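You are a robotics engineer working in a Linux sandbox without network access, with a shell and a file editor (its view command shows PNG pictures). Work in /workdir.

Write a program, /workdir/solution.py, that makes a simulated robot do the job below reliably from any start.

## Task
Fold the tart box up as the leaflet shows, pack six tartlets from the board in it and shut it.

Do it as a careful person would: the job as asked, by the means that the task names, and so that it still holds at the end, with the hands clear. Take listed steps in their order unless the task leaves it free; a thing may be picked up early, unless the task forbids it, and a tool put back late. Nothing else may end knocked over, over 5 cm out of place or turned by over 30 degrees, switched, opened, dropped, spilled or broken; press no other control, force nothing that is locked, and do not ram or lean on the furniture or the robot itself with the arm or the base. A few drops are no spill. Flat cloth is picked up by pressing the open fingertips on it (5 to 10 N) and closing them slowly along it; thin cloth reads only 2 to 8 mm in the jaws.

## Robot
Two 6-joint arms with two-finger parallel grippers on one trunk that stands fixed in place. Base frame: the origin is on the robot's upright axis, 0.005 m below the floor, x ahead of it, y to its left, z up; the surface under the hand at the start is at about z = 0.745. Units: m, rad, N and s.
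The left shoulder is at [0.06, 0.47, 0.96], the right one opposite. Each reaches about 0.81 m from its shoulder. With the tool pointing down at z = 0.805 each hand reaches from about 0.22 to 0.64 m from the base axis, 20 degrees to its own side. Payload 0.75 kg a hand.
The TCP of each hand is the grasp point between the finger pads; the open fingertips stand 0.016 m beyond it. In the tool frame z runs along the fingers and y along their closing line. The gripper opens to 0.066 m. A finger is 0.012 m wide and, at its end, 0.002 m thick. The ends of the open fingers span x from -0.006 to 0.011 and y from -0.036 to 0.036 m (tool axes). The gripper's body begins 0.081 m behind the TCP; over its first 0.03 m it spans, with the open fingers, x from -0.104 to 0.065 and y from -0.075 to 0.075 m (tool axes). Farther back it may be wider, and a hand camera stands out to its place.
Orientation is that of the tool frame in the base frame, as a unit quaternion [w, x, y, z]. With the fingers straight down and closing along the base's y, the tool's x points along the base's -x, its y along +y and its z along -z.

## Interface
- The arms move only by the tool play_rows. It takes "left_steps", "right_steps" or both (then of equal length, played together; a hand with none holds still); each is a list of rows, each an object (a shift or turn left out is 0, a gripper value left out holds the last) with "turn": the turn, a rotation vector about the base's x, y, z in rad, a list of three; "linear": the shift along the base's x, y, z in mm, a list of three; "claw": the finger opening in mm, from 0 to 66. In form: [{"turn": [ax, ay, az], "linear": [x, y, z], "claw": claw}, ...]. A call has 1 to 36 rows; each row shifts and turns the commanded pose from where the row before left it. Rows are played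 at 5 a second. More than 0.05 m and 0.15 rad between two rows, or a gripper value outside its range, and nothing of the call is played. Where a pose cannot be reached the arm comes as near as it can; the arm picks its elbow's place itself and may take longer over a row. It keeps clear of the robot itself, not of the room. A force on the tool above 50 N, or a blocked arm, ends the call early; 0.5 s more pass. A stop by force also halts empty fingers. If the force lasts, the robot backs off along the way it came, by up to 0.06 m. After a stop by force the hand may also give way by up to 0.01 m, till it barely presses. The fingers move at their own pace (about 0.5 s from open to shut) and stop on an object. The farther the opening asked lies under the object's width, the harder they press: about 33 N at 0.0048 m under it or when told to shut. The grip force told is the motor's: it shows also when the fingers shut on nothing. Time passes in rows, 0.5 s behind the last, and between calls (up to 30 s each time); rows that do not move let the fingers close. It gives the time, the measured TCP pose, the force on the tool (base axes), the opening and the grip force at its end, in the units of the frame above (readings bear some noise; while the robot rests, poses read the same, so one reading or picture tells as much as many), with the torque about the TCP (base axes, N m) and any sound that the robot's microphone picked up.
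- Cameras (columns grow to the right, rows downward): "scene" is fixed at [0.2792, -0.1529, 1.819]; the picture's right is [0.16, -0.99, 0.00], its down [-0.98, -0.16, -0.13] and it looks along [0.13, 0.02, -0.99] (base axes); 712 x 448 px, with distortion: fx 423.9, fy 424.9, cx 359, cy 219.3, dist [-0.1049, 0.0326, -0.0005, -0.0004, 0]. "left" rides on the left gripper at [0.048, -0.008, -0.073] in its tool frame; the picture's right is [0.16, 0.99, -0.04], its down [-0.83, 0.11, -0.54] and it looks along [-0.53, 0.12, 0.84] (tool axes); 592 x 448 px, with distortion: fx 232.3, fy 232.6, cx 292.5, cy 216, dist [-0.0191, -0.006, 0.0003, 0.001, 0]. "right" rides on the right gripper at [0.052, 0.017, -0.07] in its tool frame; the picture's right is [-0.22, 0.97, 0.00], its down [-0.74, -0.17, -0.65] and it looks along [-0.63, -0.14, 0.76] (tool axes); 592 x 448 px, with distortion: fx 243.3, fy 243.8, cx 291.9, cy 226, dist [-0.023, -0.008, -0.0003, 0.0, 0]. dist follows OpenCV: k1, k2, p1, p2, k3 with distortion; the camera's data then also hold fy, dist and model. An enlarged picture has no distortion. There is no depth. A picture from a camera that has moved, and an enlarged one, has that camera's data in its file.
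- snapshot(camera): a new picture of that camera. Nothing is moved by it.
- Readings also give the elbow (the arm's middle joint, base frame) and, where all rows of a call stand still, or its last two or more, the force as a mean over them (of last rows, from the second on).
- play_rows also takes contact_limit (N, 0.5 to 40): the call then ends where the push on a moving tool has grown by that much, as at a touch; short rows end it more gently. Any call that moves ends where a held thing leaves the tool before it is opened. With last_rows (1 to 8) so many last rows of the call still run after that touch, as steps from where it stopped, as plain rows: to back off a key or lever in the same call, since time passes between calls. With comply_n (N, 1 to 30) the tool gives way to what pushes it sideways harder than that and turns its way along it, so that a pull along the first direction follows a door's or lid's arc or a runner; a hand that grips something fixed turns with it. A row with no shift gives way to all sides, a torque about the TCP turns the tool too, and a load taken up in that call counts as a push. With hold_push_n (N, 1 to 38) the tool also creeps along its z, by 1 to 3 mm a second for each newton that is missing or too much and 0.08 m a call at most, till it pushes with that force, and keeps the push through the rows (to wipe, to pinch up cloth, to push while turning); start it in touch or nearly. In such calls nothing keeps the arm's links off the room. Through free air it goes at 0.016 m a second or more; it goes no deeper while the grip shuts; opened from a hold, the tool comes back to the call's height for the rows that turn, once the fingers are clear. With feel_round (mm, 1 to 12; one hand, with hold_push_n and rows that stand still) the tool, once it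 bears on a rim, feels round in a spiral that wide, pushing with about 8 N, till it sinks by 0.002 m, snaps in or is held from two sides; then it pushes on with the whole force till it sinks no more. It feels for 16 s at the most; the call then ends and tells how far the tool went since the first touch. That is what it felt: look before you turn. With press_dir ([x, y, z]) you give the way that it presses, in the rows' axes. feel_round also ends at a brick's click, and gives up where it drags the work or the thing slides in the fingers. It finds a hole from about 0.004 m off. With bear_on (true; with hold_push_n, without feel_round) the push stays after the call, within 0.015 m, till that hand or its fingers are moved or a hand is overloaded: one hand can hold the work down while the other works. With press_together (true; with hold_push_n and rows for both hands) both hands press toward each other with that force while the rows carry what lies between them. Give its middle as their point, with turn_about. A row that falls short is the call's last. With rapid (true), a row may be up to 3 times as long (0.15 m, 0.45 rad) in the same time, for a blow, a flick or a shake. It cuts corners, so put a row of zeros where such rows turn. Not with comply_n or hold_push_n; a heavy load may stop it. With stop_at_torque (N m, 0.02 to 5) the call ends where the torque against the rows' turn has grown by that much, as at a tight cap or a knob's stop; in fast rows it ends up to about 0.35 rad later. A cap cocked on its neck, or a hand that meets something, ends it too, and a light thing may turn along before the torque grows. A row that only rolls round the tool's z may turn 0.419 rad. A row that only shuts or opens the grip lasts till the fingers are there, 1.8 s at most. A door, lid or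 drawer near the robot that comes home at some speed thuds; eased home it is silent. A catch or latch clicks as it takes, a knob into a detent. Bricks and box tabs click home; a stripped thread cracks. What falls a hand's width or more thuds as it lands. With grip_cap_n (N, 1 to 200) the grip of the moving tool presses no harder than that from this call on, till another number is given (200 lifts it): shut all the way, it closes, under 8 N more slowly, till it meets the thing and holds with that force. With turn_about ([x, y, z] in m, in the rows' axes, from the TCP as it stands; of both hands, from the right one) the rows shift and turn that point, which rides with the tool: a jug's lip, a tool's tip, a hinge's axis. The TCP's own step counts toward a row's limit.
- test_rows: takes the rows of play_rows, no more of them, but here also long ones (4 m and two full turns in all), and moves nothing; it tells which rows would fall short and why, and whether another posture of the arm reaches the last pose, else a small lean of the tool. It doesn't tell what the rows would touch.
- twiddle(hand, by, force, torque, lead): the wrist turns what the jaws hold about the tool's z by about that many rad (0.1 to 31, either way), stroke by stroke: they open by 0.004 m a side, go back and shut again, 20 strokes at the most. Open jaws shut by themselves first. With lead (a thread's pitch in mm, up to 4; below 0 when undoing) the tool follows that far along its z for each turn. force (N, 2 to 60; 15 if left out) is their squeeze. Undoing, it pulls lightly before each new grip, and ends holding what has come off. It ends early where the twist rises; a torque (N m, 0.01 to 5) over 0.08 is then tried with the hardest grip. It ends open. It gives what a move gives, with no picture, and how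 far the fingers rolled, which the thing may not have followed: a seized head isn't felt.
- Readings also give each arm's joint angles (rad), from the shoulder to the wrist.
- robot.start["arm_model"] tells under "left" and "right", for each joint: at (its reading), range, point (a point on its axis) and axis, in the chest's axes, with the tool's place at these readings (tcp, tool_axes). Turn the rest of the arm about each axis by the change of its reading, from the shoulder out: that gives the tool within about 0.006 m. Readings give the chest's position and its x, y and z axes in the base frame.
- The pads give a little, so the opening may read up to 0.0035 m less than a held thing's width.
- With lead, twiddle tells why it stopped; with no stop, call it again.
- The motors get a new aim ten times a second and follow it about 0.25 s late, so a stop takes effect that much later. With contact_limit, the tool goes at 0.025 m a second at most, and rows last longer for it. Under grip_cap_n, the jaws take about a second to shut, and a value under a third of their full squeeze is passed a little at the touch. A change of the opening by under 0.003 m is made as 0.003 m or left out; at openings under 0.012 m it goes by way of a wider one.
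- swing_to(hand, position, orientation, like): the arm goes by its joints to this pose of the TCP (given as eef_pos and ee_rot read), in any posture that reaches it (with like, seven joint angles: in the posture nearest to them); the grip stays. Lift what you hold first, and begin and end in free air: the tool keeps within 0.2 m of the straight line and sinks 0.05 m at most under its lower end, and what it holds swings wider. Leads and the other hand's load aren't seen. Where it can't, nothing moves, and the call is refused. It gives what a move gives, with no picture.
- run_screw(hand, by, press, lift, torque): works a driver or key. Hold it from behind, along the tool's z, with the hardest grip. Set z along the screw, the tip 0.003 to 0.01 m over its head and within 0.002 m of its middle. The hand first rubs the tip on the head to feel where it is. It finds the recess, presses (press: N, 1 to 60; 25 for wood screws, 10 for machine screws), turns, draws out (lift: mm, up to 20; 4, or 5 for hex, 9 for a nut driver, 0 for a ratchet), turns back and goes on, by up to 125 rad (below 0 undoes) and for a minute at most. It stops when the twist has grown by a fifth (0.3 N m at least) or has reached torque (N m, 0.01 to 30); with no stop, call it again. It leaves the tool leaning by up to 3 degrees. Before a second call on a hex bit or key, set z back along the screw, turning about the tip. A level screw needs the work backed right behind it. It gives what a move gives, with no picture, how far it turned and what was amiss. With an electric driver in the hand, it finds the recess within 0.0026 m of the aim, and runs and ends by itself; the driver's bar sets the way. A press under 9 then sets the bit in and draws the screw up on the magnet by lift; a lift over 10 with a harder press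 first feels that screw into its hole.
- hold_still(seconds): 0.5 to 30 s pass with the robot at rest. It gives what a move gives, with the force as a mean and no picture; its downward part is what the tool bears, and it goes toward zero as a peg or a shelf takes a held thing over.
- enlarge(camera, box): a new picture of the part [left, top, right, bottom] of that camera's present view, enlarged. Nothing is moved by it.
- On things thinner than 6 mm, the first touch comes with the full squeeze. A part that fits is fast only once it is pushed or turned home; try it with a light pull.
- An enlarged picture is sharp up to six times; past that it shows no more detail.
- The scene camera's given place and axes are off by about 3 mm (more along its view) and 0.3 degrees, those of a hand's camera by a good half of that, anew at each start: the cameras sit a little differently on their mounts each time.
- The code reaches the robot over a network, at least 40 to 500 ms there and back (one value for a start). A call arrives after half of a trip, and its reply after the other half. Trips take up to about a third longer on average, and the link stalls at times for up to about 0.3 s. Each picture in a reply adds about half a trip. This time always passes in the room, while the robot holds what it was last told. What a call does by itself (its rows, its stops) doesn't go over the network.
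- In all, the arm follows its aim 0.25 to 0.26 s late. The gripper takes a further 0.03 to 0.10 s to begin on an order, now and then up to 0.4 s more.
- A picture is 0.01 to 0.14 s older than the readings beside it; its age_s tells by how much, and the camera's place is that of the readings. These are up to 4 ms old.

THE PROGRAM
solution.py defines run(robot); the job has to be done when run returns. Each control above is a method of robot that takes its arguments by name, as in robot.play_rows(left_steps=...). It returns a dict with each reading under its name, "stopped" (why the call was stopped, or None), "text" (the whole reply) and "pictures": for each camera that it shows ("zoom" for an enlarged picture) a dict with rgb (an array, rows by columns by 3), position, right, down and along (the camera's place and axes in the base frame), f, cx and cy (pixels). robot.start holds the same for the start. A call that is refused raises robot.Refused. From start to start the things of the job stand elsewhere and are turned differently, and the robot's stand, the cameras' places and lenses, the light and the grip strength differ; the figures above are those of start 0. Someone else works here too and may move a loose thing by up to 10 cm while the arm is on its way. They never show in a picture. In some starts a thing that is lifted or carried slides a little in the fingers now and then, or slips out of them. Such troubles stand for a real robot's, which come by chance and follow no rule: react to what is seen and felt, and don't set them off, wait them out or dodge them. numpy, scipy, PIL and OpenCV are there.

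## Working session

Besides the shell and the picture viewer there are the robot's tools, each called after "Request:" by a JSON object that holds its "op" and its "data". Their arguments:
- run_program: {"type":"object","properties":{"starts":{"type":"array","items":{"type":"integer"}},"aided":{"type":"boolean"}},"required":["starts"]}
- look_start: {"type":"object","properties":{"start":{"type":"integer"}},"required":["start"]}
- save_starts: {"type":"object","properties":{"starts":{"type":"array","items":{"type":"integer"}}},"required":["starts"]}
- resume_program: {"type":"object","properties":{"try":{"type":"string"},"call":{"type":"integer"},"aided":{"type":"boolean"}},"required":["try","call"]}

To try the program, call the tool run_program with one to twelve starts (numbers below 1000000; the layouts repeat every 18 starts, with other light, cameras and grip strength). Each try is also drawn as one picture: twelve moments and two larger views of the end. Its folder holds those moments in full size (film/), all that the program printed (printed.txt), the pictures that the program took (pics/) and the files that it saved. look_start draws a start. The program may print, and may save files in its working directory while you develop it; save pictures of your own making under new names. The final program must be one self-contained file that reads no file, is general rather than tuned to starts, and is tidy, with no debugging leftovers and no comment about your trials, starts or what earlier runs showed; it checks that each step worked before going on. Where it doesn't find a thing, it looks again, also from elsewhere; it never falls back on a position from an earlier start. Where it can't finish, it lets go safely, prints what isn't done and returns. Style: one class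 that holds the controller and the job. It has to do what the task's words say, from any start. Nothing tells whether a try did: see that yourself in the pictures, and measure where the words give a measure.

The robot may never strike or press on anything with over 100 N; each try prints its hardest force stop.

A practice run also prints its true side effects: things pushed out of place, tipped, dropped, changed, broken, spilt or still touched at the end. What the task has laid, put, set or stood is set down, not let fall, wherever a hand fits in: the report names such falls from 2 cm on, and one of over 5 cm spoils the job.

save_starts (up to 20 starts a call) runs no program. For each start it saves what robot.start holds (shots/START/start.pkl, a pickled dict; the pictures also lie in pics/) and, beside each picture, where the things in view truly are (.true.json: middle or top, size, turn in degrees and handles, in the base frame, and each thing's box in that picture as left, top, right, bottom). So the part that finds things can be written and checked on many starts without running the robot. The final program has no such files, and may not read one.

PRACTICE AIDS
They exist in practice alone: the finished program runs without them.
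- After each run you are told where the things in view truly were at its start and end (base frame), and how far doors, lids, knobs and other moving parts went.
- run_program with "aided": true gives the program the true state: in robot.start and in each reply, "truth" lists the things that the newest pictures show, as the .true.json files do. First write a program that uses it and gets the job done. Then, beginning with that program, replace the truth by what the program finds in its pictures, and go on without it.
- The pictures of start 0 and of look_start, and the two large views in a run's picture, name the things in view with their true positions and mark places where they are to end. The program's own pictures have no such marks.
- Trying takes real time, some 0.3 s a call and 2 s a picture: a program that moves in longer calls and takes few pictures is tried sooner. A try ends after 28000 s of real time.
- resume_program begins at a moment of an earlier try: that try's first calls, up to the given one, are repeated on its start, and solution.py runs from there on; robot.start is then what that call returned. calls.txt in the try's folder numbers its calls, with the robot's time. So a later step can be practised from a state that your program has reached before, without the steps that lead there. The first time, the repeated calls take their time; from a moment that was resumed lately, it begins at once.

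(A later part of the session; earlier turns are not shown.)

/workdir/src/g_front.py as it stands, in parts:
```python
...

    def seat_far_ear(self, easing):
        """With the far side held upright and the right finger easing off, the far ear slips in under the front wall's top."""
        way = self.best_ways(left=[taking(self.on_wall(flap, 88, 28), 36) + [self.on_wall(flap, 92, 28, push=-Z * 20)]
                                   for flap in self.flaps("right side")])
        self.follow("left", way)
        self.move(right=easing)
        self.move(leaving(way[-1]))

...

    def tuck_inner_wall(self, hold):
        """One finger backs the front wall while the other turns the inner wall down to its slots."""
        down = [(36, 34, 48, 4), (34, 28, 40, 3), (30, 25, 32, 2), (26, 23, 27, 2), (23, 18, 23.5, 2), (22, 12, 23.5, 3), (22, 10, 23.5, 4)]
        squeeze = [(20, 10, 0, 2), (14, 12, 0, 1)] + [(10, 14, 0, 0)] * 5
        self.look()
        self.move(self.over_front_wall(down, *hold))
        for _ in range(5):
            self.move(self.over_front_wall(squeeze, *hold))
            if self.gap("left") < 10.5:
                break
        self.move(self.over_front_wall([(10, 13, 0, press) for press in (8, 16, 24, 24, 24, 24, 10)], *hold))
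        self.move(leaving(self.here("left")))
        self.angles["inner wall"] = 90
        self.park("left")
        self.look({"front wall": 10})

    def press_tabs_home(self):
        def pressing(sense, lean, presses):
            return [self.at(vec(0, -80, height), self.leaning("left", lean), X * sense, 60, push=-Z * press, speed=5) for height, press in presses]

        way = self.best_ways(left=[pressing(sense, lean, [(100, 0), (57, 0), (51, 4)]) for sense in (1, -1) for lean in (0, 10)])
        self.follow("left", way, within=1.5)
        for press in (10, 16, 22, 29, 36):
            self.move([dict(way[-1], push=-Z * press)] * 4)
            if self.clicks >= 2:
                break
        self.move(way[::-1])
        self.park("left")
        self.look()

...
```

Request:
{"op": "run_program", "data": {"starts": [0,3,4,6,9,12,16,17], "aided": true}}

```text
start 0: the program ran to its end; ended at 1180 s after 410 calls; force stops 0; side effects: none; picture: runs/095_start0/film.png
truly, at the start (base frame, m): tart box middle [0.489, 0.026, 0.746], turned 1.0 degrees; tartlet middle [0.425, -0.313, 0.768], turned 105.0 degrees; tart box inside top [0.489, 0.028, 0.748], turned 1.0 degrees; tartlet middle [0.349, -0.245, 0.768], turned 62.0 degrees; tartlet middle [0.51, -0.229, 0.768], turned 155.0 degrees; tartlet middle [0.356, -0.321, 0.768], turned 125.0 degrees; tartlet middle [0.518, -0.314, 0.768], turned 135.0 degrees; tartlet middle [0.426, -0.248, 0.768], turned 60.0 degrees; tart box left side middle [0.369, 0.024, 0.746], turned to 0.0 degrees (shut 90.0, open 0.0); tart box left front ear middle [0.372, -0.089, 0.746], turned to -0.0 degrees (shut 90.0, open 0.0); board middle [0.438, -0.294, 0.751], turned 87.0 degrees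; tart box left back ear middle [0.366, 0.133, 0.746], turned to 0.0 degrees (shut 90.0, open 0.0); tart box front wall middle [0.491, -0.084, 0.746], turned to -0.0 degrees (shut 90.0, open 0.0); tart box wall top middle [0.492, -0.111, 0.746], turned to -0.0 degrees (shut 90.0, open 0.0); tart box back wall middle [0.486, 0.137, 0.746], turned to -0.0 degrees (shut 90.0, open 0.0); tart box inner wall middle [0.493, -0.137, 0.746], turned to 0.0 degrees (shut 90.0, open 0.0)
truly, at the end (base frame, m): tart box middle [0.38, -0.116, 0.746], turned -4.0 degrees; tartlet middle [0.372, -0.146, 0.759], turned 119.0 degrees; tart box inside top [0.38, -0.114, 0.748], turned -4.0 degrees; tartlet middle [0.376, -0.08, 0.759], turned 57.0 degrees; tartlet middle [0.435, -0.147, 0.759], turned 133.0 degrees; tartlet middle [0.428, -0.083, 0.759], turned 131.0 degrees; tartlet middle [0.32, -0.14, 0.759], turned 102.0 degrees; tartlet middle [0.322, -0.076, 0.759], turned 152.0 degrees; board middle [0.438, -0.294, 0.751], turned 87.0 degrees; tart box wall top middle [0.374, -0.199, 0.794], turned to 87.0 degrees (shut 90.0, open 0.0); tart box front wall middle [0.373, -0.202, 0.77], turned to 89.4 degrees (shut 90.0, open 0.0); tart box inner wall middle [0.374, -0.195, 0.771], turned to 92.1 degrees (shut 90.0, open 0.0)
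truly, parts that move: tart box left side turns from 90 (shut) to 0 (open) degrees: 0 at the start, 0 to 136.8 on the way, 91.3 at the end; tart box left front ear turns from 90 (shut) to 0 (open) degrees: -0 at the start, -4.5 to 147.9 on the way, 89.6 at the end; tart box left back ear turns from 90 (shut) to 0 (open) degrees: 0 at the start, -4.5 to 90.1 on the way, 89.4 at the end; tart box front wall turns from 90 (shut) to 0 (open) degrees: -0 at the start, -6 to 91.8 on the way, 89.4 at the end; tart box wall top turns from 90 (shut) to 0 (open) degrees: -0 at the start, -1.3 to 98.2 on the way, 87 at the end; tart box back wall turns from 90 (shut) to 0 (open) degrees: -0 at the start, -1.9 to 90.6 on the way, 59.6 at the end; tart box inner wall turns from 90 (shut) to 0 (open) degrees: 0 at the start, -0.7 to 109.4 on the way, 92.1 at the end; tart box left lid wing turns from 90 (shut) to 0 (open) degrees: 0 at the start, 0 to 172 on the way, 95.7 at the end

start 3: the program ran to its end; ended at 285 s after 91 calls; force stops 0; side effects: tart box inner is still touched; picture: runs/095_start3/film.png
truly, at the start (base frame, m): tart box middle [0.477, 0.078, 0.749], turned -29.0 degrees; tartlet middle [0.32, -0.295, 0.77], turned -119.0 degrees; tart box inside top [0.477, 0.08, 0.751], turned -29.0 degrees; tartlet middle [0.516, -0.2, 0.77], turned 80.0 degrees; tartlet middle [0.324, -0.182, 0.77], turned -155.0 degrees; tartlet middle [0.397, -0.282, 0.77], turned 29.0 degrees; tartlet middle [0.413, -0.222, 0.77], turned -170.0 degrees; tartlet middle [0.501, -0.28, 0.77], turned 15.0 degrees; tart box left front ear middle [0.317, 0.04, 0.749], turned to -0.0 degrees (shut 90.0, open 0.0); tart box wall top middle [0.409, -0.041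, 0.749], turned to -0.0 degrees (shut 90.0, open 0.0); tart box front wall middle [0.422, -0.018, 0.749], turned to -0.0 degrees (shut 90.0, open 0.0); tart box inner wall middle [0.396, -0.064, 0.749], turned to 0.0 degrees (shut 90.0, open 0.0); tart box left side middle [0.372, 0.138, 0.749], turned to 0.0 degrees (shut 90.0, open 0.0); board middle [0.411, -0.25, 0.754], turned 87.0 degrees; tart box right front ear middle [0.526, -0.078, 0.749], turned to -0.0 degrees (shut 90.0, open 0.0); tart box right side middle [0.581, 0.019, 0.749], turned to 0.0 degrees (shut 90.0, open 0.0)
truly, at the end (base frame, m): tart box middle [0.4, 0.227, 0.749], turned 0.0 degrees; tartlet middle [0.32, -0.295, 0.77], turned -119.0 degrees; tart box inside top [0.4, 0.229, 0.751], turned 0.0 degrees; tartlet middle [0.516, -0.2, 0.77], turned 80.0 degrees; tartlet middle [0.324, -0.182, 0.77], turned -155.0 degrees; tartlet middle [0.397, -0.282, 0.77], turned 29.0 degrees; tartlet middle [0.413, -0.222, 0.77], turned -170.0 degrees; tartlet middle [0.501, -0.28, 0.77], turned 15.0 degrees; tart box inner wall middle [0.401, 0.064, 0.749], turned to 0.0 degrees (shut 90.0, open 0.0); tart box wall top middle [0.401, 0.09, 0.749], turned to -0.0 degrees (shut 90.0, open 0.0); tart box left front ear middle [0.325, 0.139, 0.78], turned to 80.3 degrees (shut 90.0, open 0.0); tart box front wall middle [0.401, 0.117, 0.749], turned to 0.0 degrees (shut 90.0, open 0.0); tart box left side middle [0.297, 0.227, 0.772], turned to 74.2 degrees (shut 90.0, open 0.0); tart box right front ear middle [0.504, 0.116, 0.772], turned to -1.1 degrees (shut 90.0, open 0.0); tart box right side middle [0.503, 0.228, 0.772], turned to 74.0 degrees (shut 90.0, open 0.0); tart box left back ear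 middle [0.296, 0.337, 0.772], turned to -1.1 degrees (shut 90.0, open 0.0)
truly, parts that move: tart box left front ear turns from 90 (shut) to 0 (open) degrees: -0 at the start, -1.1 to 147.7 on the way, 80.3 at the end; tart box wall top turns from 90 (shut) to 0 (open) degrees: -0 at the start, -0.1 to -0 on the way, -0 at the end; tart box front wall turns from 90 (shut) to 0 (open) degrees: -0 at the start, -0 to 0.3 on the way, 0 at the end; tart box inner wall turns from 90 (shut) to 0 (open) degrees: 0 at the start, 0 to 0.2 on the way, 0 at the end; tart box left side turns from 90 (shut) to 0 (open) degrees: 0 at the start, 0 to 113.4 on the way, 74.2 at the end; tart box right front ear turns from 90 (shut) to 0 (open) degrees: -0 at the start, -1.1 to -0 on the way, -1.1 at the end; tart box right side turns from 90 (shut) to 0 (open) degrees: 0 at the start, 0 to 113.4 on the way, 74 at the end; tart box left lid wing turns from 90 (shut) to 0 (open) degrees: 0 at the start, 0 to 0 on the way, 0 at the end

start 4: the program ran to its end; ended at 1378 s after 486 calls; force stops 0; side effects: tartlet broken; picture: runs/095_start4/film.png
truly, at the start (base frame, m): tart box middle [0.302, 0.248, 0.744], turned 10.0 degrees; tartlet middle [0.395, -0.201, 0.765], turned 38.0 degrees; tart box inside top [0.302, 0.25, 0.745], turned 10.0 degrees; tartlet middle [0.413, -0.115, 0.765], turned 165.0 degrees; tartlet middle [0.329, -0.15, 0.765], turned 87.0 degrees; tartlet middle [0.358, 0.02, 0.765], turned -49.0 degrees; tartlet middle [0.442, -0.004, 0.765], turned 171.0 degrees; tartlet middle [0.354, -0.091, 0.765], turned 77.0 degrees; board middle [0.384, -0.094, 0.748], turned -12.0 degrees; tart box right side middle [0.42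, 0.27, 0.744], turned to 0.0 degrees (shut 90.0, open 0.0); tart box front wall middle [0.322, 0.14, 0.744], turned to -0.0 degrees (shut 90.0, open 0.0); tart box right front ear middle [0.44, 0.159, 0.744], turned to -0.0 degrees (shut 90.0, open 0.0); tart box wall top middle [0.327, 0.113, 0.744], turned to -0.0 degrees (shut 90.0, open 0.0); tart box inner wall middle [0.331, 0.087, 0.744], turned to 0.0 degrees (shut 90.0, open 0.0); tart box back wall middle [0.282, 0.357, 0.744], turned to -0.0 degrees (shut 90.0, open 0.0); tart box right back ear middle [0.4, 0.378, 0.744], turned to 0.0 degrees (shut 90.0, open 0.0)
truly, at the end (base frame, m): tart box middle [0.384, 0.217, 0.744], turned -2.0 degrees; tartlet middle [0.36, 0.056, 0.756], turned -56.0 degrees; tart box inside top [0.384, 0.218, 0.745], turned -2.0 degrees; tartlet middle [0.385, 0.186, 0.756], turned -113.0 degrees; tartlet middle [0.382, 0.247, 0.756], turned -42.0 degrees; tartlet middle [0.439, 0.178, 0.756], turned -150.0 degrees; tartlet middle [0.44, 0.247, 0.756], turned -2.0 degrees; tartlet middle [0.332, 0.184, 0.756], turned 115.0 degrees; tart box lid flap middle [0.393, 0.519, 0.8], turned to 50.5 degrees (shut 90.0, open 0.0); tart box left lid wing middle [0.3, 0.432, 0.787], turned to 95.4 degrees (shut 90.0, open 0.0); tart box lid middle [0.39, 0.429, 0.769], turned to -1.6 degrees (shut 90.0, open 0.0); tart box right lid wing middle [0.481, 0.427, 0.787], turned to 94.7 degrees (shut 90.0, open 0.0); tart box left back ear middle [0.31, 0.302, 0.774], turned to 89.1 degrees (shut 90.0, open 0.0); tart box back wall middle [0.387, 0.326, 0.749], turned to 12.2 degrees (shut 90.0, open 0.0)
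truly, parts that move: tart box right side turns from 90 (shut) to 0 (open) degrees: 0 at the start, 0 to 113.3 on the way, 74.6 at the end; tart box front wall turns from 90 (shut) to 0 (open) degrees: -0 at the start, -8.9 to 92.5 on the way, 28.8 at the end; tart box right front ear turns from 90 (shut) to 0 (open) degrees: -0 at the start, -1.1 to 147.4 on the way, 81.2 at the end; tart box wall top turns from 90 (shut) to 0 (open) degrees: -0 at the start, -2 to 13.9 on the way, 0.8 at the end; tart box inner wall turns from 90 (shut) to 0 (open) degrees: 0 at the start, -5.4 to 12 on the way, 1.1 at the end; tart box back wall turns from 90 (shut) to 0 (open) degrees: -0 at the start, -1.9 to 26.7 on the way, 12.2 at the end; tart box right back ear turns from 90 (shut) to 0 (open) degrees: 0 at the start, -3.5 to 56.5 on the way, 56.3 at the end; tart box lid flap turns from 90 (shut) to 0 (open) degrees: 0 at the start, 0 to 124.3 on the way, 50.5 at the end

start 6: the program ran to its end; ended at 1316 s after 500 calls; force stops 0; side effects: tartlet was dropped, not set down; tartlet was let fall 7 cm into its place; picture: runs/095_start6/film.png
truly, at the start (base frame, m): tart box middle [0.462, 0.301, 0.735], turned -6.0 degrees; tartlet middle [0.402, -0.023, 0.757], turned 88.0 degrees; tart box inside top [0.462, 0.302, 0.737], turned -6.0 degrees; tartlet middle [0.363, -0.078, 0.757], turned 148.0 degrees; tartlet middle [0.385, -0.172, 0.757], turned -105.0 degrees; tartlet middle [0.499, -0.056, 0.757], turned 116.0 degrees; tartlet middle [0.438, -0.12, 0.757], turned 15.0 degrees; tartlet middle [0.33, -0.142, 0.757], turned 54.0 degrees; tart box left front ear middle [0.332, 0.201, 0.735], turned to -0.0 degrees (shut 90.0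, open 0.0); tart box front wall middle [0.451, 0.191, 0.735], turned to -0.0 degrees (shut 90.0, open 0.0); tart box wall top middle [0.449, 0.164, 0.735], turned to -0.0 degrees (shut 90.0, open 0.0); tart box inner wall middle [0.446, 0.138, 0.735], turned to 0.0 degrees (shut 90.0, open 0.0); tart box left side middle [0.342, 0.312, 0.735], turned to 0.0 degrees (shut 90.0, open 0.0); board middle [0.396, -0.104, 0.74], turned 142.0 degrees; tart box right front ear middle [0.57, 0.177, 0.735], turned to -0.0 degrees (shut 90.0, open 0.0); tart box right side middle [0.582, 0.289, 0.735], turned to 0.0 degrees (shut 90.0, open 0.0)
truly, at the end (base frame, m): tart box middle [0.405, 0.154, 0.735], turned 18.0 degrees; tartlet middle [0.404, 0.13, 0.748], turned 5.0 degrees; tart box inside top [0.405, 0.155, 0.737], turned 18.0 degrees; tartlet middle [0.391, 0.188, 0.748], turned 68.0 degrees; tartlet middle [0.459, 0.145, 0.748], turned 123.0 degrees; tartlet middle [0.447, 0.199, 0.748], turned 31.0 degrees; tartlet middle [0.355, 0.113, 0.748], turned -82.0 degrees; tartlet middle [0.335, 0.173, 0.748], turned -99.0 degrees; tart box lid flap middle [0.335, 0.374, 0.901], turned to 60.4 degrees (shut 90.0, open 0.0); tart box lid middle [0.351, 0.324, 0.826], turned to 0.1 degrees (shut 90.0, open 0.0); tart box left lid wing middle [0.265, 0.285, 0.841], turned to 85.1 degrees (shut 90.0, open 0.0); tart box right lid wing middle [0.44, 0.341, 0.841], turned to 95.0 degrees (shut 90.0, open 0.0)
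truly, parts that move: tart box left front ear turns from 90 (shut) to 0 (open) degrees: -0 at the start, -1.6 to 147.6 on the way, 81.2 at the end; tart box front wall turns from 90 (shut) to 0 (open) degrees: -0 at the start, -3.7 to 90.5 on the way, 40.5 at the end; tart box wall top turns from 90 (shut) to 0 (open) degrees: -0 at the start, -1.1 to 97.3 on the way, 47.4 at the end; tart box inner wall turns from 90 (shut) to 0 (open) degrees: 0 at the start, -0.6 to 109.5 on the way, 53.6 at the end; tart box left side turns from 90 (shut) to 0 (open) degrees: 0 at the start, 0 to 110.4 on the way, 63.3 at the end; tart box right front ear turns from 90 (shut) to 0 (open) degrees: -0 at the start, -1.1 to 148 on the way, 80.6 at the end; tart box right side turns from 90 (shut) to 0 (open) degrees: 0 at the start, 0 to 112.3 on the way, 75.2 at the end; tart box left lid wing turns from 90 (shut) to 0 (open) degrees: 0 at the start, 0 to 172 on the way, 85.1 at the end

start 9: the program ran to its end; ended at 1295 s after 483 calls; force stops 1, the hardest at 59 N; side effects: tart box lid is still touched; tart box flap is still touched; picture: runs/095_start9/film.png
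truly, at the start (base frame, m): tart box middle [0.326, 0.29, 0.748], turned 47.0 degrees; tartlet middle [0.468, -0.172, 0.77], turned -65.0 degrees; tart box inside top [0.325, 0.291, 0.75], turned 47.0 degrees; tartlet middle [0.392, -0.136, 0.77], turned -102.0 degrees; tartlet middle [0.35, 0.015, 0.77], turned 51.0 degrees; tartlet middle [0.444, 0.023, 0.77], turned 145.0 degrees; tartlet middle [0.36, -0.053, 0.77], turned -118.0 degrees; tartlet middle [0.455, -0.051, 0.77], turned -67.0 degrees; tart box front wall middle [0.407, 0.214, 0.748], turned to -0.0 degrees (shut 90.0, open 0.0); tart box wall top middle [0.427, 0.196, 0.748], turned to -0.0 degrees (shut 90.0, open 0.0); tart box inner wall middle [0.446, 0.178, 0.748], turned to 0.0 degrees (shut 90.0, open 0.0); tart box left front ear middle [0.327, 0.125, 0.748], turned to -0.0 degrees (shut 90.0, open 0.0); board middle [0.42, -0.068, 0.753], turned -177.0 degrees; tart box left side middle [0.245, 0.201, 0.748], turned to 0.0 degrees (shut 90.0, open 0.0); tart box right front ear middle [0.491, 0.301, 0.748], turned to -0.0 degrees (shut 90.0, open 0.0); tart box right side middle [0.408, 0.378, 0.748], turned to 0.0 degrees (shut 90.0, open 0.0)
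truly, at the end (base frame, m): tart box middle [0.393, 0.2, 0.748], turned 2.0 degrees; tartlet middle [0.393, 0.17, 0.761], turned 6.0 degrees; tartlet middle [0.343, 0.166, 0.761], turned -37.0 degrees; tartlet middle [0.332, 0.215, 0.761], turned -56.0 degrees; tart box inner wall middle [0.398, 0.081, 0.796], turned to 48.8 degrees (shut 90.0, open 0.0); tart box back wall middle [0.389, 0.283, 0.772], turned to 97.7 degrees (shut 90.0, open 0.0); tart box lid flap middle [0.396, 0.132, 0.869], turned to 87.4 degrees (shut 90.0, open 0.0); tart box front wall middle [0.397, 0.092, 0.759], turned to 26.9 degrees (shut 90.0, open 0.0); tart box wall top middle [0.398, 0.07, 0.773], turned to 45.7 degrees (shut 90.0, open 0.0); tart box lid middle [0.392, 0.212, 0.84], turned to 49.1 degrees (shut 90.0, open 0.0); tart box left front ear middle [0.322, 0.104, 0.778], turned to 71.0 degrees (shut 90.0, open 0.0); tart box right back ear middle [0.469, 0.273, 0.777], turned to 118.7 degrees (shut 90.0, open 0.0); tart box left back ear middle [0.311, 0.267, 0.777], turned to 118.6 degrees (shut 90.0, open 0.0); tart box right front ear middle [0.472, 0.11, 0.778], turned to 70.5 degrees (shut 90.0, open 0.0); tart box left lid wing middle [0.301, 0.195, 0.826], turned to 89.7 degrees (shut 90.0, open 0.0); tart box right lid wing middle [0.485, 0.203, 0.826], turned to 89.6 degrees (shut 90.0, open 0.0)
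truly, parts that move: tart box front wall turns from 90 (shut) to 0 (open) degrees: -0 at the start, -6.7 to 90.8 on the way, 26.9 at the end; tart box wall top turns from 90 (shut) to 0 (open) degrees: -0 at the start, -2.6 to 97.5 on the way, 45.7 at the end; tart box inner wall turns from 90 (shut) to 0 (open) degrees: 0 at the start, -1.9 to 109.6 on the way, 48.8 at the end; tart box left front ear turns from 90 (shut) to 0 (open) degrees: -0 at the start, -1.1 to 146.1 on the way, 71 at the end; tart box left side turns from 90 (shut) to 0 (open) degrees: 0 at the start, 0 to 112.7 on the way, 83.4 at the end; tart box right front ear turns from 90 (shut) to 0 (open) degrees: -0 at the start, -1.1 to 147.7 on the way, 70.5 at the end; tart box right side turns from 90 (shut) to 0 (open) degrees: 0 at the start, 0 to 112.1 on the way, 75.2 at the end; tart box right lid wing turns from 90 (shut) to 0 (open) degrees: 0 at the start, 0 to 172 on the way, 89.6 at the end

start 12: the program ran to its end; ended at 926 s after 348 calls; force stops 0; side effects: none; picture: runs/095_start12/film.png
truly, at the start (base frame, m): tart box middle [0.401, 0.203, 0.748], turned 17.0 degrees; tartlet middle [0.444, -0.282, 0.769], turned -179.0 degrees; tart box inside top [0.4, 0.205, 0.75], turned 17.0 degrees; tartlet middle [0.501, -0.198, 0.769], turned -59.0 degrees; tartlet middle [0.411, -0.204, 0.769], turned -67.0 degrees; tartlet middle [0.58, -0.148, 0.769], turned 57.0 degrees; tartlet middle [0.498, -0.091, 0.769], turned -15.0 degrees; tartlet middle [0.424, -0.144, 0.769], turned 8.0 degrees; tart box left front ear middle [0.319, 0.06, 0.748], turned to -0.0 degrees (shut 90.0, open 0.0); board middle [0.479, -0.18, 0.753], turned -45.0 degrees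; tart box left side middle [0.286, 0.168, 0.748], turned to 0.0 degrees (shut 90.0, open 0.0); tart box front wall middle [0.433, 0.098, 0.748], turned to -0.0 degrees (shut 90.0, open 0.0); tart box wall top middle [0.441, 0.072, 0.748], turned to -0.0 degrees (shut 90.0, open 0.0); tart box inner wall middle [0.449, 0.047, 0.748], turned to 0.0 degrees (shut 90.0, open 0.0); tart box left back ear middle [0.254, 0.272, 0.748], turned to 0.0 degrees (shut 90.0, open 0.0); tart box right front ear middle [0.549, 0.131, 0.748], turned to -0.0 degrees (shut 90.0, open 0.0)
truly, at the end (base frame, m): tart box middle [0.377, 0.041, 0.748], turned 4.0 degrees; tartlet middle [0.378, 0.011, 0.76], turned 16.0 degrees; tart box inside top [0.377, 0.043, 0.75], turned 4.0 degrees; tartlet middle [0.373, 0.074, 0.76], turned -135.0 degrees; tartlet middle [0.441, 0.014, 0.76], turned -60.0 degrees; tartlet middle [0.58, -0.148, 0.769], turned 57.0 degrees; tartlet middle [0.41, -0.204, 0.769], turned -67.0 degrees; tartlet middle [0.424, -0.144, 0.769], turned 8.0 degrees; tart box wall top middle [0.384, -0.042, 0.796], turned to 80.6 degrees (shut 90.0, open 0.0); tart box front wall middle [0.384, -0.046, 0.772], turned to 89.5 degrees (shut 90.0, open 0.0); tart box inner wall middle [0.383, -0.038, 0.773], turned to 98.4 degrees (shut 90.0, open 0.0); board middle [0.479, -0.18, 0.753], turned -45.0 degrees; tart box right side middle [0.474, 0.048, 0.772], turned to 89.8 degrees (shut 90.0, open 0.0); tart box left front ear middle [0.316, -0.047, 0.772], turned to 89.6 degrees (shut 90.0, open 0.0); tart box right back ear middle [0.441, 0.129, 0.772], turned to 89.8 degrees (shut 90.0, open 0.0); tart box left side middle [0.281, 0.034, 0.772], turned to 88.8 degrees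 (shut 90.0, open 0.0)
truly, parts that move: tart box left front ear turns from 90 (shut) to 0 (open) degrees: -0 at the start, -1.1 to 147.9 on the way, 89.6 at the end; tart box left side turns from 90 (shut) to 0 (open) degrees: 0 at the start, 0 to 112 on the way, 88.8 at the end; tart box front wall turns from 90 (shut) to 0 (open) degrees: -0 at the start, -3.8 to 90.5 on the way, 89.5 at the end; tart box wall top turns from 90 (shut) to 0 (open) degrees: -0 at the start, -0.8 to 98 on the way, 80.6 at the end; tart box inner wall turns from 90 (shut) to 0 (open) degrees: 0 at the start, -0.5 to 109.7 on the way, 98.4 at the end; tart box left back ear turns from 90 (shut) to 0 (open) degrees: 0 at the start, -1.7 to 90 on the way, 89.8 at the end; tart box right front ear turns from 90 (shut) to 0 (open) degrees: -0 at the start, -1.7 to 146.8 on the way, 89.6 at the end; tart box lid flap turns from 90 (shut) to 0 (open) degrees: 0 at the start, 0 to 102.6 on the way, 47.9 at the end

start 16: the program ran to its end; ended at 1171 s after 438 calls; force stops 1, the hardest at 60 N; side effects: tart box lid is still touched; tart box flap is still touched; picture: runs/095_start16/film.png
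truly, at the start (base frame, m): tart box middle [0.372, 0.431, 0.75], turned -5.0 degrees; tartlet middle [0.435, -0.114, 0.771], turned -11.0 degrees; tart box inside top [0.372, 0.433, 0.752], turned -5.0 degrees; tartlet middle [0.513, -0.052, 0.771], turned 74.0 degrees; tartlet middle [0.328, -0.144, 0.771], turned -139.0 degrees; tartlet middle [0.299, -0.076, 0.771], turned 89.0 degrees; tartlet middle [0.463, 0.014, 0.771], turned -50.0 degrees; tartlet middle [0.399, -0.009, 0.771], turned -6.0 degrees; board middle [0.41, -0.069, 0.755], turned -65.0 degrees; tart box inner wall middle [0.358, 0.268, 0.75], turned to 0.0 degrees (shut 90.0, open 0.0); tart box wall top middle [0.36, 0.294, 0.75], turned to -0.0 degrees (shut 90.0, open 0.0); tart box front wall middle [0.362, 0.321, 0.75], turned to -0.0 degrees (shut 90.0, open 0.0); tart box left front ear middle [0.243, 0.329, 0.75], turned to -0.0 degrees (shut 90.0, open 0.0); tart box right front ear middle [0.482, 0.309, 0.75], turned to -0.0 degrees (shut 90.0, open 0.0); tart box left side middle [0.252, 0.441, 0.75], turned to 0.0 degrees (shut 90.0, open 0.0); tart box right side middle [0.491, 0.421, 0.75], turned to 0.0 degrees (shut 90.0, open 0.0)
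truly, at the end (base frame, m): tart box middle [0.351, 0.172, 0.75], turned 13.0 degrees; tartlet middle [0.285, 0.187, 0.762], turned -102.0 degrees; tart box inner wall middle [0.377, 0.058, 0.799], turned to 48.7 degrees (shut 90.0, open 0.0); tart box lid flap middle [0.365, 0.108, 0.875], turned to 87.5 degrees (shut 90.0, open 0.0); tart box back wall middle [0.332, 0.253, 0.774], turned to 98.1 degrees (shut 90.0, open 0.0); tart box lid middle [0.348, 0.184, 0.843], turned to 47.1 degrees (shut 90.0, open 0.0); tart box wall top middle [0.379, 0.046, 0.777], turned to 45.5 degrees (shut 90.0, open 0.0); tart box front wall middle [0.375, 0.067, 0.762], turned to 29.6 degrees (shut 90.0, open 0.0); tart box left front ear middle [0.298, 0.065, 0.78], turned to 72.1 degrees (shut 90.0, open 0.0); tart box right front ear middle [0.443, 0.103, 0.78], turned to 81.1 degrees (shut 90.0, open 0.0); tart box right back ear middle [0.413, 0.258, 0.779], turned to 119.1 degrees (shut 90.0, open 0.0); tart box left back ear middle [0.257, 0.222, 0.779], turned to 119.1 degrees (shut 90.0, open 0.0); tart box right lid wing middle [0.441, 0.193, 0.83], turned to 87.0 degrees (shut 90.0, open 0.0); tart box left lid wing middle [0.258, 0.15, 0.83], turned to 82.0 degrees (shut 90.0, open 0.0); tart box right side middle [0.45, 0.195, 0.773], turned to 75.8 degrees (shut 90.0, open 0.0); tart box left side middle [0.251, 0.149, 0.773], turned to 75.5 degrees (shut 90.0, open 0.0)
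truly, parts that move: tart box inner wall turns from 90 (shut) to 0 (open) degrees: 0 at the start, 0 to 109.3 on the way, 48.7 at the end; tart box wall top turns from 90 (shut) to 0 (open) degrees: -0 at the start, -0.3 to 97.9 on the way, 45.5 at the end; tart box front wall turns from 90 (shut) to 0 (open) degrees: -0 at the start, -3.9 to 90.7 on the way, 29.6 at the end; tart box left front ear turns from 90 (shut) to 0 (open) degrees: -0 at the start, -1.1 to 147.5 on the way, 72.1 at the end; tart box right front ear turns from 90 (shut) to 0 (open) degrees: -0 at the start, -1 to 148.4 on the way, 81.1 at the end; tart box left side turns from 90 (shut) to 0 (open) degrees: 0 at the start, 0 to 108.6 on the way, 75.5 at the end; tart box right side turns from 90 (shut) to 0 (open) degrees: 0 at the start, 0 to 112.9 on the way, 75.8 at the end; tart box left lid wing turns from 90 (shut) to 0 (open) degrees: 0 at the start, 0 to 172 on the way, 82 at the end

start 17: the program ran to its end; ended at 1171 s after 409 calls; force stops 0; side effects: tartlet broken; tartlet was dropped, not set down; tartlet was let fall 6 cm into its place; picture: runs/095_start17/film.png
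truly, at the start (base frame, m): tart box middle [0.432, 0.257, 0.732], turned 14.0 degrees; tartlet middle [0.551, 0.006, 0.753], turned -65.0 degrees; tart box inside top [0.431, 0.258, 0.734], turned 14.0 degrees; tartlet middle [0.366, -0.059, 0.753], turned -174.0 degrees; tartlet middle [0.399, -0.138, 0.753], turned -171.0 degrees; tartlet middle [0.558, -0.094, 0.753], turned 148.0 degrees; tartlet middle [0.477, -0.106, 0.753], turned -106.0 degrees; tartlet middle [0.448, -0.043, 0.753], turned 5.0 degrees; tart box left front ear middle [0.343, 0.118, 0.732], turned to -0.0 degrees (shut 90.0, open 0.0); tart box left side middle [0.315, 0.227, 0.732], turned to 0.0 degrees (shut 90.0, open 0.0); tart box front wall middle [0.459, 0.15, 0.732], turned to -0.0 degrees (shut 90.0, open 0.0); tart box wall top middle [0.466, 0.124, 0.732], turned to -0.0 degrees (shut 90.0, open 0.0); tart box inner wall middle [0.472, 0.098, 0.732], turned to 0.0 degrees (shut 90.0, open 0.0); tart box left back ear middle [0.289, 0.333, 0.732], turned to 0.0 degrees (shut 90.0, open 0.0); tart box back wall middle [0.405, 0.363, 0.732], turned to -0.0 degrees (shut 90.0, open 0.0); board middle [0.474, -0.059, 0.737], turned -71.0 degrees
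truly, at the end (base frame, m): tart box middle [0.355, 0.159, 0.732], turned 12.0 degrees; tartlet middle [0.364, 0.128, 0.744], turned -132.0 degrees; tart box inside top [0.355, 0.161, 0.734], turned 12.0 degrees; tartlet middle [0.422, 0.141, 0.743], turned -104.0 degrees; tartlet middle [0.349, 0.191, 0.744], turned -35.0 degrees; tartlet middle [0.417, 0.141, 0.761], turned 96.0 degrees; tartlet middle [0.399, 0.205, 0.744], turned -62.0 degrees; tartlet middle [0.31, 0.121, 0.744], turned 148.0 degrees; tart box lid flap middle [0.296, 0.436, 0.837], turned to 50.6 degrees (shut 90.0, open 0.0); tart box lid middle [0.313, 0.359, 0.786], turned to -1.5 degrees (shut 90.0, open 0.0); tart box left lid wing middle [0.225, 0.335, 0.804], turned to 92.7 degrees (shut 90.0, open 0.0); tart box right lid wing middle [0.402, 0.373, 0.803], turned to 94.9 degrees (shut 90.0, open 0.0)
truly, parts that move: tart box left front ear turns from 90 (shut) to 0 (open) degrees: -0 at the start, -1 to 148.7 on the way, 81.9 at the end; tart box left side turns from 90 (shut) to 0 (open) degrees: 0 at the start, 0 to 109.7 on the way, 74.6 at the end; tart box front wall turns from 90 (shut) to 0 (open) degrees: -0 at the start, -2.3 to 89.9 on the way, 40.2 at the end; tart box wall top turns from 90 (shut) to 0 (open) degrees: -0 at the start, -0.8 to 96.4 on the way, 49.6 at the end; tart box inner wall turns from 90 (shut) to 0 (open) degrees: 0 at the start, -0.5 to 109.3 on the way, 54.6 at the end; tart box left back ear turns from 90 (shut) to 0 (open) degrees: 0 at the start, -1.5 to 89.6 on the way, 89.2 at the end; tart box back wall turns from 90 (shut) to 0 (open) degrees: -0 at the start, -1.6 to 26.2 on the way, 25.5 at the end; tart box lid flap turns from 90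 (shut) to 0 (open) degrees: 0 at the start, 0 to 112.8 on the way, 50.6 at the end
```

```bash
cd /workdir; for d in runs/095*; do echo "# $d"; grep -e mark -e TROUBLE -e '!!' -e Error $d/out.txt | grep -v 'left the tool' | cut -c1-170; done
```

```text
# runs/095_start0
== mark cal 37 t=80
== mark sides 103 t=310
== mark ears 119 t=384
  !! ['heard: click, click']
== mark front 148 t=469
== mark be 164 t=531
== mark flat 257 t=820
== mark back 269 t=861
== mark packed 390 t=1125
== mark shut 410 t=1179
== mark end 410 t=1179
# runs/095_start12
== mark cal 38 t=87
== mark sides 95 t=260
== mark ears 113 t=332
  !! ['heard: click, click']
== mark front 156 t=451
== mark be 172 t=510
== mark flat 257 t=730
== mark back 272 t=771
  !! ['left hand out of reach, approached as far as the arm can: row 29 (row 29: the arm is stretched; short by 0.021 m and 0.017 rad)']
TROUBLE an arm fell short ['run', 'exp', 'pack', 'transfer', 'approach', 'settle', 'move', 'move1', 'move']
== mark end 348 t=926
# runs/095_start16
== mark cal 38 t=85
== mark sides 93 t=272
== mark ears 116 t=363
== mark front 174 t=504
== mark be 193 t=568
== mark flat 268 t=788
== mark back 283 t=832
== mark packed 419 t=1128
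  !! ['stopped in row 4 (left hand): the force on the tool passed its limit at 60 N (the readings are from after the stop); the commanded pose is now the measured one']
TROUBLE stopped in row 4 (left hand): the force on the tool passed its limit at 60 N (the readings are from after the stop); the commanded pose is now the measured one ['
== mark end 438 t=1171
# runs/095_start17
== mark cal 37 t=100
== mark sides 89 t=293
== mark ears 103 t=365
== mark front 155 t=507
== mark be 173 t=572
== mark flat 244 t=792
== mark back 259 t=836
TROUBLE a tartlet is out of reach ['run', 'exp', 'pack']
== mark end 409 t=1170
# runs/095_start3
== mark cal 31 t=62
== mark sides 81 t=241
TROUBLE the left arm can't reach there ['run', 'exp', 'fold_front', 'fold_front_ear', 'follow', 'approach', 'settle', 'move', 'move1', 'move', 'path']
== mark end 91 t=285
# runs/095_start4
== mark cal 37 t=83
== mark sides 91 t=280
== mark ears 107 t=357
== mark front 145 t=466
== mark be 164 t=540
== mark flat 241 t=795
== mark back 260 t=858
TROUBLE a tartlet is out of reach ['run', 'exp', 'pack']
== mark end 486 t=1375
# runs/095_start6
== mark cal 37 t=77
== mark sides 90 t=262
== mark ears 106 t=337
== mark front 170 t=504
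== mark be 189 t=568
== mark flat 276 t=818
== mark back 291 t=862
== mark packed 479 t=1262
== mark shut 500 t=1315
== mark end 500 t=1315
# runs/095_start9
== mark cal 37 t=82
== mark sides 89 t=267
== mark ears 110 t=357
== mark front 158 t=491
== mark be 175 t=554
== mark flat 264 t=818
== mark back 287 t=885
== mark packed 464 t=1251
  !! ['stopped in row 4 (left hand): the force on the tool passed its limit at 59 N (the readings are from after the stop); the commanded pose is now the measured one']
TROUBLE stopped in row 4 (left hand): the force on the tool passed its limit at 59 N (the readings are from after the stop); the commanded pose is now the measured one ['
== mark end 483 t=1295
```

```bash
cd /workdir; for s in 6 17 4; do echo "# $s"; sed -n '/mark ears/,/mark front/p' runs/095_start$s/out.txt | grep -v '!!' | sed 's/_front_wall//; s/_inner_wall//; s/_tabs_home//; s/_far_ear//; s/)([^)]*) F/) F/' | awk '/=|look|plan/ || /tuck|press/' | cut -c1-150; done
```

```text
# 6
== mark ears 106 t=337
plan 45 8
109 roll: L(-85.9 43.9 61.1) F(-2 -0 -3) g1.7/33 box=(5 -1 1)tilt8 fw=0 ls=90
113 roll: R(-60.9 -181.6 10.2) F(-3 -10 4) g28.1/0 box=(7 4 1)tilt8 fw=-3 wt=-1 iw=0 bw=-1
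114 roll: L(-93.8 47.6 29.0) F(1 1 27) g1.7/33 box=(2 4 1) fw=8 wt=4 iw=3 bw=0
115 roll: R(-67.2 -57.0 53.6) F(-1 -3 11) g26.4/0 lfe=90 fw=90 wt=74 iw=12 ls=89 rfe=114
116 roll: L(-93.9 42.3 74.9) F(-0 1 -3) g23.8/0 wt=79 iw=11
117 look (3 3 1)  233/22 box=0
120 seat: L(97.6 42.9 30.4) F(6 -3 15) g2.0/33 fw=89 wt=86 iw=8 rfe=115 rs=92
121 seat: R(-69.7 -57.3 54.5) F(-2 -7 12) g26.7/0 lfe=98 fw=90 wt=67 iw=19 ls=85
122 seat: L(95.9 44.4 73.6) F(-0 1 -4) g23.8/0 lfe=96 fw=89 wt=76 iw=17 ls=87
125 take_over: L(56.0 -50.3 48.5) F(-2 1 19) g53.9/1 lfe=95 fw=88 wt=87 iw=9 ls=89 rfe=89 rs=89
126 take_over: L(54.8 -50.2 108.1) F(-0 -0 -3) g53.6/0 lfe=96 wt=88 iw=7 rfe=90
130 seat: L(96.7 45.5 30.2) F(7 -2 13) g1.7/33 lfe=95 iw=8 rs=92
131 seat: R(-69.6 -55.7 56.1) F(0 -2 10) g26.7/0 lfe=93 fw=86 wt=61 iw=28 ls=83
132 seat: L(96.1 43.6 76.9) F(1 1 -3) g23.5/0 lfe=91 fw=84 wt=76 iw=23 ls=86 rs=86
136 take_over: L(54.5 -48.6 49.1) F(-4 5 21) g54.2/2 lfe=90 fw=83 wt=81 iw=20 ls=87 rfe=89 rs=87
137 take_over: L(56.1 -52.1 110.0) F(0 -1 -4) g53.6/0 wt=83 iw=18 ls=88 rs=88
139 seat: L(96.5 46.2 27.5) F(3 -1 14) g1.7/33 rs=92
140 seat: R(-69.1 -58.0 50.5) F(-1 -3 8) g26.7/0 lfe=92 fw=77 iw=23
141 seat: L(97.4 45.4 74.6) F(2 -1 -4) g23.8/0 wt=84 ls=89 rs=89
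146 take_over: L(53.7 -47.6 42.2) F(-1 0 12) g53.9/2 lfe=91 fw=78 wt=82 iw=32 ls=90 rs=90
147 take_over: R(-80.5 -118.9 107.1) F(4 6 -3) g27.8/0 lfe=90 fw=79 wt=80 iw=37
149 look (-0 -1 -0)  257/16 lfe=89 fw=80 iw=38
152 tuck: L(57.0 -65.3 14.2) F(-2 4 11) g23.2/3 box=(2 -1 0) lfe=90 fw=89 wt=97 iw=61 rfe=90
153 tuck: L(57.3 -69.1 14.5) F(-6 6 3) g19.4/27 box=(2 -2 0) wt=87 iw=76 ls=89 rs=89
154 tuck: L(57.1 -71.8 14.5) F(-2 4 4) g16.8/33 wt=80 iw=86 ls=88 rs=88
155 tuck: L(55.9 -73.6 15.2) F(-5 6 3) g14.2/24 box=0 wt=74 iw=97
156 tuck: L(56.0 -79.2 14.0) F(1 -1 2) g8.1/32 fw=90 wt=71 iw=110
157 tuck: L(56.1 -79.2 14.1) F(-2 4 13) g8.1/32 iw=109
158 tuck: L(60.9 -84.5 57.9) F(1 -1 -4) g24.1/0 wt=70 iw=108
160 look (0 -1 -0) fw~90 345/30 
162 press: L(-1.1 -79.0 51.8) F(0 -1 13) g59.7/0 
163 press: L(-1.1 -79.0 51.9) F(-3 3 18) g59.7/0 
164 press: L(-1.0 -79.0 51.9) F(-1 3 24) g59.7/0 
165 press: L(-0.9 -78.9 51.9) F(-0 3 29) g59.7/0 iw=107
166 press: L(-0.8 -78.9 51.9) F(-0 1 37) g59.7/0 wt=71
167 press: L(-0.7 -78.9 51.8) F(0 1 45) g59.7/0 
168 press: L(2.2 -81.6 98.0) F(0 -1 -3) g60.0/0 wt=70
170 look (0 0 0)  340/33 
== mark front 170 t=504
# 17
== mark ears 103 t=365
plan 65 -2
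106 roll: L(-90.1 43.7 59.6) F(-3 1 -2) g1.9/33 box=0tilt7 ls=91
109 roll: R(-62.0 -178.9 9.5) F(-4 -10 3) g28.2/2 box=(2 4 1)tilt7 fw=-2 wt=-1
110 roll: L(-94.8 47.2 30.6) F(1 3 34) g1.9/33 box=(1 4 1) ls=90 fw=8 wt=4 iw=3
111 roll: R(-67.9 -56.2 54.4) F(-1 -2 12) g26.6/0 lfe=90 ls=89 fw=88 wt=73 iw=12 rfe=113
112 roll: L(-96.1 44.8 74.9) F(0 0 -5) g23.7/0 lfe=89 ls=88 wt=80 rfe=114
113 look (1 4 1)  261/31 box=0 wt=81
115 seat: L(96.0 45.5 27.3) F(8 -3 11) g1.9/32 ls=89 fw=86 wt=89 iw=9 rs=92
116 seat: R(-69.9 -56.7 57.7) F(-2 -3 10) g26.6/0 lfe=97 ls=84 fw=90 wt=65 iw=15
117 seat: L(94.2 46.0 73.0) F(-1 0 -4) g23.7/0 lfe=94 ls=87 fw=87 wt=82 iw=11
plan 64 8
120 take_over: L(56.2 -50.6 48.3) F(-0 -0 20) g53.8/1 lfe=93 ls=90 fw=86 wt=92 iw=6 rs=89 rfe=89
121 take_over: L(54.9 -49.2 106.9) F(0 0 -3) g53.8/0 wt=93 iw=5
123 seat: L(95.2 44.8 27.2) F(6 -1 12) g1.9/33 lfe=92 iw=6 rs=91
124 seat: R(-69.6 -61.1 49.7) F(-1 -5 8) g27.2/0 fw=80 iw=8 rs=92
125 seat: L(94.2 45.6 73.5) F(1 1 -3) g23.7/0 fw=81 wt=94 rs=90
plan 64 8
129 take_over: L(54.9 -49.7 43.4) F(-2 0 12) g53.4/0 wt=89 iw=23
130 take_over: R(-75.6 -121.5 108.1) F(3 7 -4) g27.8/0 ls=91 fw=82 wt=86 iw=29
132 look (-2 -0 0)  246/27 lfe=90 ls=90 fw=84 wt=88
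135 tuck: L(57.0 -61.7 12.5) F(-7 5 12) g24.0/2 fw=89 wt=96 iw=62 rfe=90
136 tuck: L(58.6 -68.3 14.9) F(-7 5 4) g19.5/26 box=(2 -2 1)tilt1 ls=89 wt=86 iw=78 rs=89
137 tuck: L(58.3 -71.4 14.6) F(-4 3 3) g16.3/31 ls=88 wt=78 iw=90 rs=88
138 tuck: L(56.6 -78.4 13.9) F(0 1 1) g8.3/32 box=0 fw=90 wt=71 iw=109
139 tuck: L(56.9 -78.3 12.8) F(1 -0 14) g8.3/33 
140 tuck: L(61.9 -82.5 57.6) F(1 -1 -3) g22.4/3 box=(7 -8 1)tilt7 lfe=89 fw=88 wt=69 iw=88 rfe=89
142 look (21 13 1) fw~51 263/63 box=0 lbe=-1
147 press: L(1.5 -78.6 51.7) F(2 1 18) g59.8/0 lfe=88 ls=90 fw=50 wt=54 iw=69 rs=90 rfe=87
148 press: L(1.5 -78.7 51.5) F(3 0 25) g59.8/0 wt=52 iw=71 rfe=88
149 press: L(1.5 -78.6 51.2) F(3 -0 33) g59.8/0 wt=49 iw=74
150 press: L(1.2 -78.4 51.1) F(0 3 34) g59.8/0 lfe=90 rfe=90
151 press: L(1.3 -78.1 50.9) F(1 2 38) g59.8/0 lfe=93 fw=51 wt=48 iw=75 rfe=92
152 press: L(1.3 -77.9 50.9) F(1 2 38) g59.8/0 lfe=95 iw=76 rs=91 rfe=94
153 press: L(1.7 -79.3 99.5) F(0 1 -4) g59.8/0 box=(-2 -0 -0) lfe=88 ls=78 fw=50 wt=52 iw=58 rs=79 rfe=87
155 look (-4 1 -1)  351/32 box=0
== mark front 155 t=507
# 4
== mark ears 107 t=357
plan 65 7
109 roll: L(-88.0 43.1 61.6) F(-4 1 -1) g1.7/33 box=(3 -1 0)tilt9 fw=0 ls=90 lfe=81
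114 roll: R(-62.4 -182.8 6.7) F(-5 -12 6) g27.4/0 box=(6 4 0)tilt5 fw=-9 wt=-2 iw=-1 bw=-2 ls=93 lfe=82
115 roll: L(-98.6 49.1 26.9) F(4 1 22) g1.7/33 box=(-3 7 1) fw=5 wt=3 iw=2 bw=0 ls=90 lfe=81
116 roll: R(-54.6 -62.9 66.3) F(-10 -29 30) g32.1/13 box=(5 27 7) fw=92 rfe=98 wt=14 iw=-5 ls=89 lfe=152
117 roll: L(-94.3 42.0 76.4) F(2 0 -4) g23.6/0 box=(1 37 10) rfe=94 wt=7 iw=1 ls=88 lfe=116
118 look (8 -1 9)  67/184 box=(-1 38 1)
121 seat: L(96.5 44.9 31.2) F(8 -2 13) g1.7/33 box=0 rs=92 fw=91 lfe=104
122 seat: R(-75.1 -82.2 65.2) F(-7 -15 22) g31.5/12 box=(-0 4 0) wt=6 iw=-2 ls=75 lfe=93
123 seat: L(94.8 43.2 73.9) F(0 0 -4) g23.8/0 box=(0 6 0) rfe=107
126 take_over: L(51.6 -45.3 33.0) F(1 -1 3) g53.8/0 wt=5
127 take_over: R(-108.7 -139.3 102.6) F(3 6 -5) g28.1/0 box=(-5 41 -5) rs=74 fw=57 rfe=81 wt=2 iw=2 lfe=85
129 look (-5 6 -5)  60/174 box=(-3 35 0)
130 tuck: L(58.2 -65.2 16.5) F(-9 8 20) g24.5/7 box=(-5 23 1) rfe=78 wt=13 iw=12 lfe=84
131 tuck: L(57.8 -79.9 14.1) F(-2 2 -2) g4.9/33 box=(-5 2 1) rs=69 fw=88 rfe=89 wt=-2 iw=-2 ls=74 lfe=89
132 tuck: L(58.7 -80.5 13.8) F(-1 1 16) g4.9/33 box=(-4 1 1)
133 tuck: L(55.0 -83.0 60.2) F(-0 -0 -4) g23.8/0 box=(-6 13 2)tilt8 rs=68 fw=63 rfe=77 wt=2 iw=2 lfe=85
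135 look (10 10 4) fw~63 42/242 box=(-0 42 1)
137 press: L(-1.8 -79.0 47.7) F(3 0 2) g59.5/0 box=0 rs=67 fw=52 rfe=76 wt=1 iw=1
138 press: L(-5.5 -75.9 42.5) F(1 -0 2) g59.5/0 
139 press: L(-8.3 -74.7 38.4) F(-1 0 2) g59.5/0 
140 press: L(-10.7 -72.1 33.5) F(1 -1 2) g59.5/0 
141 press: L(-13.8 -68.9 28.3) F(1 -1 3) g59.5/0 
142 press: L(-16.3 -66.7 24.4) F(-0 0 2) g59.5/0 
143 press: L(1.1 -82.9 99.0) F(0 0 -4) g59.5/0 
145 look (1 -0 -1)  174/96 
== mark front 145 t=466
```

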